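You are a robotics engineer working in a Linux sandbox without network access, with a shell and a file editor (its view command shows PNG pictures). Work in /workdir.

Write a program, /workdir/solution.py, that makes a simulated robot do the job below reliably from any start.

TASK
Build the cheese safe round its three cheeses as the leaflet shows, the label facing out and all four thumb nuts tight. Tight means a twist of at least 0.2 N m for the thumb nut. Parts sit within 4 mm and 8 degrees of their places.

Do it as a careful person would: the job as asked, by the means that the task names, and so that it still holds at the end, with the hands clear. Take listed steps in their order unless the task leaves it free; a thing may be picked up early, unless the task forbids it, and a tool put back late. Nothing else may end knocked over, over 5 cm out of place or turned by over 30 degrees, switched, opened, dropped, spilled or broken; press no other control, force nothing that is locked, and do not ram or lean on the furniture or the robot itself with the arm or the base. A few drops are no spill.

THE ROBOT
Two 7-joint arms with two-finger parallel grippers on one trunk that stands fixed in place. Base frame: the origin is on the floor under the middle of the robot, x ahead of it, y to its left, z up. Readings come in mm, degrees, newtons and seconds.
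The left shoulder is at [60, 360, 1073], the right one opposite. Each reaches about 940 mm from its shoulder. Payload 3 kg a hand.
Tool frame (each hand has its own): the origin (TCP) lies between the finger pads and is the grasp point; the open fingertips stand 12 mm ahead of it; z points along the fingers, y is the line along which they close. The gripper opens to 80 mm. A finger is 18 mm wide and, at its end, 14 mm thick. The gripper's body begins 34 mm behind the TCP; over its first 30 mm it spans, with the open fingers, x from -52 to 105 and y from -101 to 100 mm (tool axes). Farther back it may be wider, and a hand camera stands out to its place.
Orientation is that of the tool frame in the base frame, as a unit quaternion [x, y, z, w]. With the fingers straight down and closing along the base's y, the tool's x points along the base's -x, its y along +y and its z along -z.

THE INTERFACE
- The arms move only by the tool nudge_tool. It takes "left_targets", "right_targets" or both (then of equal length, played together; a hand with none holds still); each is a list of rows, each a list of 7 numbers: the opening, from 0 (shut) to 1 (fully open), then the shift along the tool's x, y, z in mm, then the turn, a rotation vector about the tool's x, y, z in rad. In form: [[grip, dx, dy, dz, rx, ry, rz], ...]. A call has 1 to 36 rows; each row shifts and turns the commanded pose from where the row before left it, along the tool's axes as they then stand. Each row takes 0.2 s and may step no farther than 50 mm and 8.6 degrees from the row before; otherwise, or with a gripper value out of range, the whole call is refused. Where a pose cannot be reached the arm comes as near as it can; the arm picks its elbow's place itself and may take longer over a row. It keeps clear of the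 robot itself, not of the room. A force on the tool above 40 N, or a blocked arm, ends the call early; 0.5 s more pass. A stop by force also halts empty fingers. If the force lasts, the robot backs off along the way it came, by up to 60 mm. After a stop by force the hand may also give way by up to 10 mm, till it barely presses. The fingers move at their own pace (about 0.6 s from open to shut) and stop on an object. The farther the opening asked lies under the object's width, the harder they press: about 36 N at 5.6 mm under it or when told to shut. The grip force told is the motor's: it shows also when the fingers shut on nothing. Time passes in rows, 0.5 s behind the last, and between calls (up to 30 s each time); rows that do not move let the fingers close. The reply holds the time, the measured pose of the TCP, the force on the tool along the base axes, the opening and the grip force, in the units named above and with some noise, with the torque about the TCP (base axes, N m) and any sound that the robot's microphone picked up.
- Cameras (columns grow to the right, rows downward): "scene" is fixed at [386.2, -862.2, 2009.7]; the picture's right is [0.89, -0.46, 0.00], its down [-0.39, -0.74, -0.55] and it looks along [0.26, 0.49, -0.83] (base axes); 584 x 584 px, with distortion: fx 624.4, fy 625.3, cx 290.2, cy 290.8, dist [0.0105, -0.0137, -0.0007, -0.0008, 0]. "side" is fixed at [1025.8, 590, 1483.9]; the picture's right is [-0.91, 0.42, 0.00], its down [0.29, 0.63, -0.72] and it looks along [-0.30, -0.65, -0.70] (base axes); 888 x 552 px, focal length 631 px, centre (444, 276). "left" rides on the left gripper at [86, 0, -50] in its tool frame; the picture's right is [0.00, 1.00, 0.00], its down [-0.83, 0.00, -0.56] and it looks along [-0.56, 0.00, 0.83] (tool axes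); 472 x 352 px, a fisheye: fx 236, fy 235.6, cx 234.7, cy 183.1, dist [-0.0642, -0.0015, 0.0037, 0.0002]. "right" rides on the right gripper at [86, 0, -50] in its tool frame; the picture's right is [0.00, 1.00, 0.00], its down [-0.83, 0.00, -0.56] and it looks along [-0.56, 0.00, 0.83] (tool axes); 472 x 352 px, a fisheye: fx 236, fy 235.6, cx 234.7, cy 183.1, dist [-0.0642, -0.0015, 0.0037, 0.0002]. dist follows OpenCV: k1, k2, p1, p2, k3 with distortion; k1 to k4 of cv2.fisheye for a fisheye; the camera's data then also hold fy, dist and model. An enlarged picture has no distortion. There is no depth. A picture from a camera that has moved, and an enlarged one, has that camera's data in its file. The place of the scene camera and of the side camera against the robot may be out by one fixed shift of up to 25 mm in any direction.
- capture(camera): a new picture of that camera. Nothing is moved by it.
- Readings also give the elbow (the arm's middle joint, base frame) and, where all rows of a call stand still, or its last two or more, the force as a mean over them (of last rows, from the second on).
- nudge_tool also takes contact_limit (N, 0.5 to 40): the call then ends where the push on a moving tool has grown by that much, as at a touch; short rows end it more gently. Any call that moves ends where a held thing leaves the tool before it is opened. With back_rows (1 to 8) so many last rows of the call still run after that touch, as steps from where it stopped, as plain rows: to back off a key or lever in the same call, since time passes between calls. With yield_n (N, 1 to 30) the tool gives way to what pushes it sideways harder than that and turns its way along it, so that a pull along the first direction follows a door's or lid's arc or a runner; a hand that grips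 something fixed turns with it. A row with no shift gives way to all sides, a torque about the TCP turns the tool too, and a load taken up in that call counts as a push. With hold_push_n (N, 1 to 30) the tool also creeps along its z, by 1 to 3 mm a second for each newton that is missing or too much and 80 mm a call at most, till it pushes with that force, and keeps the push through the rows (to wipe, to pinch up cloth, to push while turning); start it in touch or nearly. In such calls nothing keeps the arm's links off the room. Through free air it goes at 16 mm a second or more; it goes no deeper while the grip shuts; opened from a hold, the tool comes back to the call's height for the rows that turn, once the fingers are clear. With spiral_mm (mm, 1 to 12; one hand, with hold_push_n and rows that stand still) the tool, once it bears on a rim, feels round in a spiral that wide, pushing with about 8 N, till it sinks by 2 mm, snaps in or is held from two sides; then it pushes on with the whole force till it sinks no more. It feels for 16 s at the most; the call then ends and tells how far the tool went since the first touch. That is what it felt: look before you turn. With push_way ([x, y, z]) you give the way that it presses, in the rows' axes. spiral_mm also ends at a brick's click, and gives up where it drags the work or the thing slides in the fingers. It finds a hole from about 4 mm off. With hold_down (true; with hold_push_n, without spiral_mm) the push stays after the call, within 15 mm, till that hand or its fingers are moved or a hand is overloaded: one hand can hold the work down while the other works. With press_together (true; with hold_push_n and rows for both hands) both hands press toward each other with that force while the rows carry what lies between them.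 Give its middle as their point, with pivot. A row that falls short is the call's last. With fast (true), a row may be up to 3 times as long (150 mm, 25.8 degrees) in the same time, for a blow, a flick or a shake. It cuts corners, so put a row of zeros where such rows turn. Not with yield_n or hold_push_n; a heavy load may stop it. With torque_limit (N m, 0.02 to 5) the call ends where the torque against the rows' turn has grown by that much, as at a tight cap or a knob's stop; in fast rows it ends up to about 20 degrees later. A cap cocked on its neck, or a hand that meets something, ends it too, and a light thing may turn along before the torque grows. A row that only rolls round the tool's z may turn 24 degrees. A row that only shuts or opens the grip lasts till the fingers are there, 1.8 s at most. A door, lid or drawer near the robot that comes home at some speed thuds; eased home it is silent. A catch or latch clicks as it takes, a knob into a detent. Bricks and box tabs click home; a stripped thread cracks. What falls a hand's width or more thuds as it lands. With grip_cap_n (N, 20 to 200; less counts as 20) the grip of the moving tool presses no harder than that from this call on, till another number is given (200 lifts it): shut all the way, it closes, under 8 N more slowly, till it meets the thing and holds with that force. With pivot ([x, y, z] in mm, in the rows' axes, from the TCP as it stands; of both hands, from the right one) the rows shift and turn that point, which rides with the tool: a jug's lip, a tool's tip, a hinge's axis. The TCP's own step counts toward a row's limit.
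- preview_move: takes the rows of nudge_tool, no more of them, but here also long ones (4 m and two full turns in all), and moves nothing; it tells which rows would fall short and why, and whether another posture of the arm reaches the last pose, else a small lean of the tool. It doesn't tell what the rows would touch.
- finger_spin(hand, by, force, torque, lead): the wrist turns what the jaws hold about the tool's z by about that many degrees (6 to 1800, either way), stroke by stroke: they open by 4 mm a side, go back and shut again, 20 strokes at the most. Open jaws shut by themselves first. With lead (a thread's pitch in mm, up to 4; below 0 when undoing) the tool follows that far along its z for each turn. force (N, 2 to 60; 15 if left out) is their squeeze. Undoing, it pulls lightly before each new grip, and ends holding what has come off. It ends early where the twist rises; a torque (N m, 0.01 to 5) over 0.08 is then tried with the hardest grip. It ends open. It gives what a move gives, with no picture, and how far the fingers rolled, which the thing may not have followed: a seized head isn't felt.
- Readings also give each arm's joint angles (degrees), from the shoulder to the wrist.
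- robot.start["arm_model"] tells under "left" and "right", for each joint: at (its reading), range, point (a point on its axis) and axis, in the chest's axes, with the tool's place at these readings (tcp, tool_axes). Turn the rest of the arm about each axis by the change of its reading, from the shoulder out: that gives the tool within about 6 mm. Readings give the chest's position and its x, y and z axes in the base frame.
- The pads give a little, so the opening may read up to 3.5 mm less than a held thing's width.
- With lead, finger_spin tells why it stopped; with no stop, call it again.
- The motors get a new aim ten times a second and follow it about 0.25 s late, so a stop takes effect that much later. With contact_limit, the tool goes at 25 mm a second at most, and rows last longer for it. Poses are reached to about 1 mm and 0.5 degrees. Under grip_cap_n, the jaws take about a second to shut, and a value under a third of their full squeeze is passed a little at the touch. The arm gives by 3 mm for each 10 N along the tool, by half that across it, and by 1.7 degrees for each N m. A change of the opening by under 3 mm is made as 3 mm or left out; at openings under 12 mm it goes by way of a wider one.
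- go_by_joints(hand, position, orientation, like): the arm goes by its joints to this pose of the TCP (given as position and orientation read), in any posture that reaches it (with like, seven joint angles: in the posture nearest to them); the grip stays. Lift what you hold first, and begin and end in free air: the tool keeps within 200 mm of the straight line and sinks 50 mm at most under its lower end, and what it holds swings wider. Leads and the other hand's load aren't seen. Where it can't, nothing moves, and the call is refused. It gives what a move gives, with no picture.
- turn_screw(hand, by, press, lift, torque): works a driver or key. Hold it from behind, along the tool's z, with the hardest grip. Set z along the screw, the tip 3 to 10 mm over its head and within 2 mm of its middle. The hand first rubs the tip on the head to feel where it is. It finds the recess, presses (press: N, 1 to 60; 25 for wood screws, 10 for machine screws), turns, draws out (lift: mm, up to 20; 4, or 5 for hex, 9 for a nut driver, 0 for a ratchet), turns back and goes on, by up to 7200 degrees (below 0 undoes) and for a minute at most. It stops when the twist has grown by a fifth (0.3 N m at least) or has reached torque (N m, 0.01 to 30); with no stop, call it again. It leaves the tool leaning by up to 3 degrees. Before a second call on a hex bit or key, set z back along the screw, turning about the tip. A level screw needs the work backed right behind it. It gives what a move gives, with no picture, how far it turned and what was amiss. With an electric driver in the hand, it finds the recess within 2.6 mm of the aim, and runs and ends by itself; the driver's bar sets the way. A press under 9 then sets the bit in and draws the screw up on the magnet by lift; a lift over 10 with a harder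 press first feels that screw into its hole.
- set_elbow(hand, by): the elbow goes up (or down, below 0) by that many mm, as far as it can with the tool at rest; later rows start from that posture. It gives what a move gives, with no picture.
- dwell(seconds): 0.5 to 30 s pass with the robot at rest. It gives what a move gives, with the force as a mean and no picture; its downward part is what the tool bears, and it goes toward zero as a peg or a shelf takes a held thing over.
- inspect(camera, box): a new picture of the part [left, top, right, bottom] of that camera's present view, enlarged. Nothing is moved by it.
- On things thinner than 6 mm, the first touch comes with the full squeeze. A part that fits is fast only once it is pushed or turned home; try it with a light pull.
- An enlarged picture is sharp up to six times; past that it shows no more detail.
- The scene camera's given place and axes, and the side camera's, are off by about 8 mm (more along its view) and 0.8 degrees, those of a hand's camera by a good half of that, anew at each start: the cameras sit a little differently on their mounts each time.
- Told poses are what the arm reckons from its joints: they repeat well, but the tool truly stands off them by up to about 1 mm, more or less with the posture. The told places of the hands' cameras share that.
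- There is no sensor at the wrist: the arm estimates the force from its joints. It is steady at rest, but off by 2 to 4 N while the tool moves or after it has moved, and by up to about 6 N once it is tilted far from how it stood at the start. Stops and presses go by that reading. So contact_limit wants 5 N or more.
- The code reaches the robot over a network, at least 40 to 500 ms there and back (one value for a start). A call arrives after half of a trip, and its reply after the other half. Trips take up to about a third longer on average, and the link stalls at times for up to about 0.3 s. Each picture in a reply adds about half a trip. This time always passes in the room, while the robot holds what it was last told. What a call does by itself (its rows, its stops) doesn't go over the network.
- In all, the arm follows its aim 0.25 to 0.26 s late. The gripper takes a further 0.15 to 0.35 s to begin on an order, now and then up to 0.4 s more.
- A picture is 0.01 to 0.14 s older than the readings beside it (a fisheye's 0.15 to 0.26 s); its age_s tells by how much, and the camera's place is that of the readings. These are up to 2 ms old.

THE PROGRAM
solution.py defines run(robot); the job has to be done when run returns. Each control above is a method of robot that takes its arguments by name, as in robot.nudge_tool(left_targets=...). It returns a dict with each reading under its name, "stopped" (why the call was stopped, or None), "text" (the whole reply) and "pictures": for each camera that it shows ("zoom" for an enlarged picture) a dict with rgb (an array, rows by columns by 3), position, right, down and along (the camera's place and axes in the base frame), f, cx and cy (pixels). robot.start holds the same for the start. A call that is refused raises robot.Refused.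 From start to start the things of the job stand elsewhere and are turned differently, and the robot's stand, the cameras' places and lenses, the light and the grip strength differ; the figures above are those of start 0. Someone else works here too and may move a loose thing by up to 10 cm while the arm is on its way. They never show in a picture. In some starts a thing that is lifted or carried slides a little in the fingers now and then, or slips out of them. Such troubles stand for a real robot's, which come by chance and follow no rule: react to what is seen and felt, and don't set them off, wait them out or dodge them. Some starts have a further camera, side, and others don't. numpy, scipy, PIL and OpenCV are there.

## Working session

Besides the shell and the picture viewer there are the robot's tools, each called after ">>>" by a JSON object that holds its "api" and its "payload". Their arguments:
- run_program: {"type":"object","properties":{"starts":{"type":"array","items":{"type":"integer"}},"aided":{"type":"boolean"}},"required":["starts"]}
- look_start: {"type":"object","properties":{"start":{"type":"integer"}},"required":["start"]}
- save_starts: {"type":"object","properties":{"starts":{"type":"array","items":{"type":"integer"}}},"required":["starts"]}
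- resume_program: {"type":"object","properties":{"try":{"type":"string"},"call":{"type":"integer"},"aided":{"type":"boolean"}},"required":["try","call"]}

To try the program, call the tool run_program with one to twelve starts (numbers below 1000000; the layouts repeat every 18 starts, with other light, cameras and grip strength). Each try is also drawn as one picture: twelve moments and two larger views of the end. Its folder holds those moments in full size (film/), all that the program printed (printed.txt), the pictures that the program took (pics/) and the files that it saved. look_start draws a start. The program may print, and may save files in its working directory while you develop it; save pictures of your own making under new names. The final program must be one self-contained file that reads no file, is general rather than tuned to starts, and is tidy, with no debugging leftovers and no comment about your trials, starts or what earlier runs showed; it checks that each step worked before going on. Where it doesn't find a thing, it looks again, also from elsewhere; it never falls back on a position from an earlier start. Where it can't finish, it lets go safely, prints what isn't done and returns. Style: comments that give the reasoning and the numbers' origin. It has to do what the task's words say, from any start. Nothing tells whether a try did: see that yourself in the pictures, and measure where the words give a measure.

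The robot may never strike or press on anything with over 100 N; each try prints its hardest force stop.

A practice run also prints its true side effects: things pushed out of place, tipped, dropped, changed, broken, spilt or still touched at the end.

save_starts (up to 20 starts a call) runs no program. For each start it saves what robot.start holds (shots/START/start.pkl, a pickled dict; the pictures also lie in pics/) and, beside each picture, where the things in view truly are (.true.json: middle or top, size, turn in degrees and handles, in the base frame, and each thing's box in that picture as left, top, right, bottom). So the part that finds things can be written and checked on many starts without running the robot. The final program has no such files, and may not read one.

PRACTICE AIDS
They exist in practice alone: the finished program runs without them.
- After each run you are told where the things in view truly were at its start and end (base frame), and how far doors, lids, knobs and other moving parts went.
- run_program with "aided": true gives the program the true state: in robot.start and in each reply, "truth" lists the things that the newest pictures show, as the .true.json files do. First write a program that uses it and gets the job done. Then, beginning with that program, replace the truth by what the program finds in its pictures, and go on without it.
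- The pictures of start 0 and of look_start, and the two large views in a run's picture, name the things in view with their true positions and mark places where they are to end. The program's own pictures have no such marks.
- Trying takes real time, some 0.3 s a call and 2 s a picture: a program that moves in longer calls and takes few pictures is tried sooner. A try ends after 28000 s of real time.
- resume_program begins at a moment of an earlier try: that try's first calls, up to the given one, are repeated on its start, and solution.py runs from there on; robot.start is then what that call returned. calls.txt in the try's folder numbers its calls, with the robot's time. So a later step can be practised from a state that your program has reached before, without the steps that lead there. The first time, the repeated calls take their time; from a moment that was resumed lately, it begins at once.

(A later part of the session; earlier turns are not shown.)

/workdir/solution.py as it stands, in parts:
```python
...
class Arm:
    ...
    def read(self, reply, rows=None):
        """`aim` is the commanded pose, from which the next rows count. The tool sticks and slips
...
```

```bash
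cd /workdir; ls; ls dev; wc -l dev/*.py
```

```text
dev
dev_v1
dev_v2
dev_v3
dev_v4
dev_v5
pics
runs
shots
solution.py
start0
arms.py
bench.py
bik.py
build.py
builder.py
devtools.py
e1.py
e2.py
e3.py
e4.py
e5.py
e6.py
e7.py
e8.py
ed.py
f1.py
f2.py
fake.py
fakeall.sh
finder.py
fsum.sh
geo.py
ik.py
lg
lib0.py
load.py
m1.py
m2.py
m3.py
m4.py
m5.py
meas.py
mkx.sh
mont.py
pics.py
rec.py
routes.py
rs.py
shapes.py
t1.py
t2.py
t3.py
t4.py
t5.py
t6.py
t7.py
v1.py
v2.py
v3.py
v4.py
v5.py
vision.py
wrapdev.py
x1.py
x2.py
x3.py
x4.py
x4t.py
x5.py
x5g.py
   218 dev/arms.py
   443 dev/bench.py
    27 dev/bik.py
    16 dev/build.py
   987 dev/builder.py
    51 dev/devtools.py
    30 dev/e1.py
    42 dev/e2.py
    15 dev/e3.py
    28 dev/e4.py
    20 dev/e5.py
    43 dev/e6.py
    20 dev/e7.py
    33 dev/e8.py
     9 dev/ed.py
    27 dev/f1.py
    14 dev/f2.py
   148 dev/fake.py
   346 dev/finder.py
    98 dev/geo.py
    22 dev/ik.py
    56 dev/lib0.py
     9 dev/load.py
     9 dev/m1.py
    23 dev/m2.py
    33 dev/m3.py
    17 dev/m4.py
    17 dev/m5.py
    65 dev/meas.py
    13 dev/mont.py
     7 dev/pics.py
    23 dev/rec.py
   170 dev/routes.py
    24 dev/rs.py
   277 dev/shapes.py
     6 dev/t1.py
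    12 dev/t2.py
     6 dev/t3.py
    18 dev/t4.py
    19 dev/t5.py
    17 dev/t6.py
    12 dev/t7.py
    26 dev/v1.py
    31 dev/v2.py
    39 dev/v3.py
    25 dev/v4.py
    13 dev/v5.py
   401 dev/vision.py
   105 dev/wrapdev.py
     6 dev/x1.py
    52 dev/x2.py
    17 dev/x3.py
   139 dev/x4.py
   139 dev/x4t.py
    84 dev/x5.py
    85 dev/x5g.py
  4632 total
```

```bash
cd /workdir; cat dev/mkx.sh; cat dev/x5.py; cat dev/wrapdev.py; cat dev/build.py
```

```text
#!/bin/bash
# mkx.sh "{32:'post',...}"
cd /workdir/dev; (echo "INJECT_SRC='''INJECT=$1'''"; cat x5.py) > x5g.py; python3 build.py extra=x5g.py

# ---- dev: drop injection
import re as _re
_S=int((_re.findall(r'start(\d+)$',_os.getcwd())or[-1])[0]); _RNG=np.random.default_rng(_S)
_CH=['goat cheese','ashed cheese','washed cheese']; _PA=['long panel','short panel','labelled panel']; _NU=[f'nut {i}' for i in (1,2,3,4)]; _PO=[f'post {i}' for i in (1,2,3,4)]
# plan: ({kind: which of them (in order of first taking) are dropped}, skipped steps)
PLANS={'pa':({'panel':(0,2)},['roof']+_NU),'pb':({'panel':(1,3)},['roof']+_NU),
       'cheese':({'cheese':(0,1,2),'post':(0,3)},_PA+['roof']+_NU),
       'nut':({'nut':(0,1,2,3),'roof':(),'rack':(0,)},_PA),
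       'short':({},[]),'regrip':({},_NU),'lean':({},['roof']+_NU),'lean2':({},['roof']+_NU),'base':({'panel':(1,)},[]),
       'drag':({'post':(1,2),'panel':(0,)},['roof']+_NU)}
exec(INJECT_SRC)
SKIPS={s:PLANS[k][1] for s,k in INJECT.items()}
_DROP=PLANS[INJECT[_S]][0] if _S in INJECT else {}; _DONE=set(); _SEEN={}; _HAND={}
_play1=Rig.play
def _inject(s,rows,**o):
    for arm,own in rows.items():
        p=arm.held
        if not p or o: continue
        k=p.kind.split()[-1]; seen=_SEEN.setdefault(k,[])
        if id(p) not in seen: seen.append(id(p)); _HAND[id(p)]='left' if arm.name=='left' and _RNG.random()<(.5 if k=='panel' else .3) else 'right'
        if seen.index(id(p)) in _DROP.get(k,()) and id(p) not in _DONE and len(own)>=8 and not isinstance(arm.grip,Makeshift) and arm.name in(_HAND[id(p)],'right'):
            _DONE.add(id(p)); i=max(int(len(own)*(_RNG.uniform(.3,.95) if arm.name=='left' else _RNG.uniform(.15,.6))),2)
            _REC.note('INJECT',p.kind,arm.name,i,len(own))
            _play1(s,{a:q[:i] for a,q in rows.items() if q[:i]})
            if k!='rack':
                cloud=s.cloud(); st=arm.stance(arm.aim); ang={'panel':14,'post':20}.get(k,70); opts=[]
                for up in (0,15,30,50):
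                    for sg in _RNG.permutation([1,-1]):
                        t=raised(arm.aim,up)@turn('x' if k=='panel' else 'y',sg*ang)
                        if clearance(t,arm.span+16,cloud,p)>8 and table_clearance(t,arm.span+16,p)>(22 if k in('panel','post') else 5) and arm.reaches(t,15) and (arm.want_of_bend(t)<12 or k=='panel'): opts.append((up,t))
                if opts: _play1(s,{arm:arm.rows([raised(arm.aim,opts[0][0]),opts[0][1]],20)})
            arm.opening=min(arm.width+20,80); _play1(s,{arm:arm.still(3)})
            return 'the held thing left the tool (injected)'
    return _play1(s,rows,**o)
Rig.play=_inject
if INJECT.get(_S) in('lean','lean2'):
    _cp0=Builder.check_panel_hold
    def _cp(s):
        arm=s.right; p=arm.held; w=len([q for q in s.built() if q.kind in PANELS]); sg=({0:1,1:1,2:-1} if INJECT[_S]=='lean' else {0:-1,2:1,3:0}).get(w)
        if sg is not None and w not in _DONE:
            _DONE.add(w); inward=s.base.place-s.pose_of(p)[:3,3]; way=np.sign(arm.aim[:3,1]@inward)
            _REC.note('INJECT lean',p.kind,sg)
            _play1(s,{arm:arm.rows([arm.aim@turn('x',4*sg*way)],20)}); arm.opening=30.; _play1(s,{arm:arm.still(3)})
            raise Mishap('the held thing left the tool (injected)')
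        return _cp0(s)
    Builder.check_panel_hold=_cp
if INJECT.get(_S)=='base':
    _co0=Builder.carry_out
    def _co(s,step):
        n=len(s.built())
        if n in(2,8,11,13) and n not in _DONE:
            _DONE.add(n); _REC.note('INJECT base belief',_p(s.base.pose)); s.base.pose=shift(25,-20)@s.base.pose@turn('z',5); s.follow(s.base)
            s.lost.append(s.top_board()); s.find_lost(); _REC.note('INJECT base found',_p(s.base.pose))
        _co0(s,step)
    Builder.carry_out=_co
if INJECT.get(_S) in('nut','base','short'):
    def _sn(s,rod):
        arm=s.right; nut=next((n for n in s.loose('nut') if s.is_on_rod(n,rod)),None)
        if nut is None or not (arm.held or s.take(arm,nut,nut_grips())): nut=s.start_nut(rod)
        s.leave(arm); s.stroke(nut,22.); s.let_go(arm); nut.seat=inverse(s.base.pose)@nut.pose
    Builder.set_nut=_sn
if INJECT.get(_S)=='drag':
    def _pull(s,part,d):
        aim=part.middle[:2]+d
        try: s.drag(part,lambda carried,yaws:20*(np.linalg.norm(carried(part.shape.middle)[...,:2]-aim,axis=-1)-8).clip(0))
        except Failure as e: print('DRAGTEST',e)
        _REC.note('DRAGGED',part.kind,'aim',aim,'got',part.middle)
    _pr0,_fb0=Builder.park_roof,Builder.fetch_base; _ONCE=set()
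    def _pr(s):
        if 'roof' not in _ONCE: _ONCE.add('roof'); _pull(s,s.all_of('roof')[0],(-35,-20))
        _pr0(s)
    def _fb(s):
        if 'base' not in _ONCE: _ONCE.add('base'); _pull(s,s.base,(-15,-40))
        _fb0(s)
    Builder.park_roof,Builder.fetch_base=_pr,_fb
if INJECT.get(_S)=='regrip':
    _cp1=Builder.check_panel_hold
    def _cp(s):
        w=len([q for q in s.built() if q.kind in PANELS])
        if w not in _DONE:
            _DONE.add(w); _REC.note('INJECT regrip'); raise Mishap('askew (injected)')
        return _cp1(s)
    Builder.check_panel_hold=_cp
import os as _os
np.set_printoptions(suppress=True,precision=2,linewidth=200)
_REC=None
def _e(a,b): return to_step(inverse(a)@b)*[1,1,1,57.3,57.3,57.3]
def _p(P): return np.r_[P[:3,3],yaw_of(P),tilt_of(P)]
def _overlay(view,parts,others):
    im=view.rgb.clip(0,255).astype('u1').copy()
    for t in traces_of([view],parts,others,0.6):
        good=t.weight*(np.abs(t.linearise()[0])<np.maximum(.5*t.scale,.7))>.3
        for q,g in zip(t.pixels,good): cv2.circle(im,(int(q[0]*16),int(q[1]*16)),9,(0,255,255) if g else (255,0,255),-1,cv2.LINE_AA,4)
    return im
_fit0=fit
def fit(views,freedoms,others=(),*a,**k):
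    before={p:p.pose for p in freedoms}
    r=_fit0(views,freedoms,others,*a,**k)
    if _REC and not _QUIET and 'widths' not in k and not (len(views)==1 and a==() and k.get('reach')==0):
        for p in freedoms: _REC.note('  fit',p.kind,p.hand or '','sup %.2f'%r[p],'d',_e(before[p],p.pose),'at',to_step(inverse(before[p]@inverse(before[p]))@p.pose@turn('x',180))*[1,1,1,57.3,57.3,57.3] if p.hand else _p(p.pose))
        if views and _REC.n>_SURVEYED[0]:
            ims=[cv2.resize(_overlay(v,list(freedoms),list(dict.fromkeys([*others,*freedoms]))),(472,472)) for v in views]
            _os.makedirs('ov',exist_ok=True); cv2.imwrite(f'ov/{_REC.n:04d}_{list(freedoms)[0].kind.split()[0]}.jpg',np.hstack(ims)[...,::-1],[1,88])
    return r
_SURVEYED=[0]; _QUIET=[]
_mo0=make_out
def make_out(guess,views,others,cargo):
    _QUIET.append(1)
    try: part,sup=_mo0(guess,views,others,cargo)
    finally: _QUIET.pop()
    close=views[0].lens.get('model')!='fisheye' if views else False
    if _REC:
        _REC.note('  make_out','close' if close else 'wide',part.kind,'sup %.2f'%sup,'middle',part.middle,'yaw %.0f tilt %.0f'%(yaw_of(part.pose),tilt_of(part.pose)),'up',part.pose[2,:3])
        if close:
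            ims=[cv2.resize(_overlay(v,[part],others),(472,472)) for v in views]
            _os.makedirs('ov',exist_ok=True); cv2.imwrite(f'ov/{_REC.n:04d}_found_{part.kind.split()[0]}.jpg',np.hstack(ims)[...,::-1],[1,88])
    return part,sup
_held0=fit_held
def fit_held(view,part,sigma,others):
    p0=part.pose; r=_held0(view,part,sigma,others)
    if _REC:
        _REC.note('  hold',part.kind,'sup %.2f'%r,'d(tool)',_e(np.eye(4),part.pose@inverse(p0)),'at',_e(np.eye(4),part.pose@turn('x',180)))
        _os.makedirs('ov',exist_ok=True); cv2.imwrite(f'ov/{_REC.n:04d}_hold_{part.kind.split()[0]}.jpg',cv2.resize(_overlay(view,[part],others),(472,472))[...,::-1],[1,88])
    return r
_mp0,_ms0,_ls0=EndFace.measured_pose,EndFace.moved_since,label_side
_ei0=EndFace.__init__
def _ei(s,view,panel): _ei0(s,view,panel); s.dev=view,panel
def _mp(s):
    r=_mp0(s); view,panel=s.dev
    _REC.note('  endface foot',s.foot(),None if r is None else _e(np.eye(4),r@inverse(s.pose)),'at',None if r is None else _e(np.eye(4),r@inverse(panel.pose@inverse(s.pose)@inverse(rail_grip(panel,np.sign(r[0,0])).pose))))
    return r
def _ms(s,e):
    r=_ms0(s,e); _REC.note('  moved %.2f'%r); return r
EndFace.__init__,EndFace.measured_pose,EndFace.moved_since=_ei,_mp,_ms
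def label_side(view,panel):
    r=_ls0(view,panel); pose=view.seen_pose(panel); side=np.sign(inverse(pose)[1,3])
    red=lambda xs: view.colours(to_pixels(view.lens,apply(pose,[(x,3*side,RAIL+z) for x in xs for z in(4,7,10)]))[None])[0,:,0].mean()
    _REC.note('  label',r,'seen side',side,'ratio %.2f'%(red(range(-24,25,3))/red((-46,-42,-38,38,42,46)))); return r
_play0=Rig.play
_CAP=[1750]
def _play(s,rows,**o):
    if s.robot.clock>_CAP[0]: _CAP[0]=1e9; raise Failure('dev time cap')
    r=_play0(s,rows,**o)
    _REC.note('play',*[f'{a.name[0]}{len(q)} {a.stance(a.pose)} w{a.width} g{s.robot.last.get(a.name+"_grip_force")} F{a.force} M{np.array(s.robot.last[a.name+"_moment"])}' for a,q in rows.items()],o or '',s.robot.last.get('heard') or '')
    return r
Rig.play=_play
class _Pk(_pickle.Pickler):
    def persistent_id(s,o):
        if isinstance(o,Recorder): return 'robot'
        if isinstance(o,Shape):
            for k,v in SHAPES.items():
                if v is o: return 'shape:'+k
            for k,v in TOPPLED.items():
                if v is o: return 'topld:'+k
        if isinstance(o,type) and globals().get(o.__name__) is o: return 'class:'+o.__name__
class _Up(_pickle.Unpickler):
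    def persistent_load(s,i):
        return _REC if i=='robot' else SHAPES[i[6:]] if i[:6]=='shape:' else TOPPLED[i[6:]] if i[:6]=='topld:' else globals()[i[6:]]
def run(robot):
    global _REC
    robot=_REC=Recorder(robot); first=0
    if RESUME:
        import io,base64
        first,n0,blob=RESUME; b=_Up(io.BytesIO(base64.b64decode(blob))).load(); robot.n=n0
        if 'left_position' in robot.start:
            for a in b.arms: a.read(robot.start)
    else: b=Builder(robot)
    steps=b.steps(); import re
    S=int((re.findall(r'start(\d+)$',_os.getcwd())or[-1])[0]); skip=globals().get('SKIPS',{}).get(S,SKIP if not ONLY or S in ONLY else [])
    try:
        for i,(name,step) in enumerate(steps):
            if i<first or name in skip: continue
            if i>=STOP: break
            with open(f'ck{i:02d}.pkl','wb') as f: _Pk(f).dump(b); _pickle.dump(robot.n,f)
            robot.note('=====',i,name); t=robot.clock
            _SURVEYED[0]=10**9 if i==0 else 0
            b.carry_out(step)
            print(i,name,'%.0f'%(robot.clock-t),end='; ')
        with open(f'ck{i if i>=STOP else i+1:02d}.pkl','wb') as f: _Pk(f).dump(b); _pickle.dump(robot.n,f)
        if EXTRA: EXTRA(b,S)
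        if STOP>50: b.stand_down(); print('DONE %.0f'%robot.clock)
    except Exception as e:
        robot.note('EXC',_traceback.format_exc()); print('\nFAILED',name,repr(e))
        b.stand_down()
_print0=print
def print(*a,**k):
    _print0(*a,**k)
    if _REC and 'end' not in k and 'file' not in k: _REC.note('PRINT',*a)
#!/usr/bin/env python3
"""build.py [final] [stop=N] [resume=RUN:step] [skip=a,b] [extra=file]"""
import sys,pickle,base64,pickletools,io
D='/workdir/dev/'; A=dict((a.split('=',1)+[''])[:2] for a in sys.argv[1:])
src=''.join(open(D+f+'.py').read() for f in 'geo shapes vision finder arms routes bench builder'.split())
if 'final' not in A:
    res='None'
    if 'resume' in A:
        run,i=A['resume'].split(':'); raw=open(f'/workdir/runs/{run}/ck{int(i):02d}.pkl','rb').read()
        f=io.BytesIO(raw)
        for op,_,_ in pickletools.genops(f): pass
        n=pickle.load(f); res=repr((int(i),n,base64.b64encode(raw).decode())); print('resume at call',n)
    src+=open(D+'rec.py').read()+open(D+'wrapdev.py').read()
    src+=f"RESUME={res}\nSTOP={A.get('stop',99)}\nSKIP={A.get('skip','').split(',')}\nONLY=[{A.get('only','')}]\nEXTRA=None\n"
    if 'extra' in A: src+=open(D+A['extra']).read()
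open('/workdir/solution.py','w').write(src); compile(src,'solution.py','exec')
```

```bash
cd /workdir; sed -i 's/_CAP=\[1750\]/_CAP=[2200]/' dev/wrapdev.py; bash dev/mkx.sh "{50:'short',52:'regrip',34:'regrip',43:'lean',33:'pa',35:'pb'}"; python3 -c "compile(open('solution.py').read(),'s','exec')"; cp -r dev dev_v6
```

```text
(no output)
```

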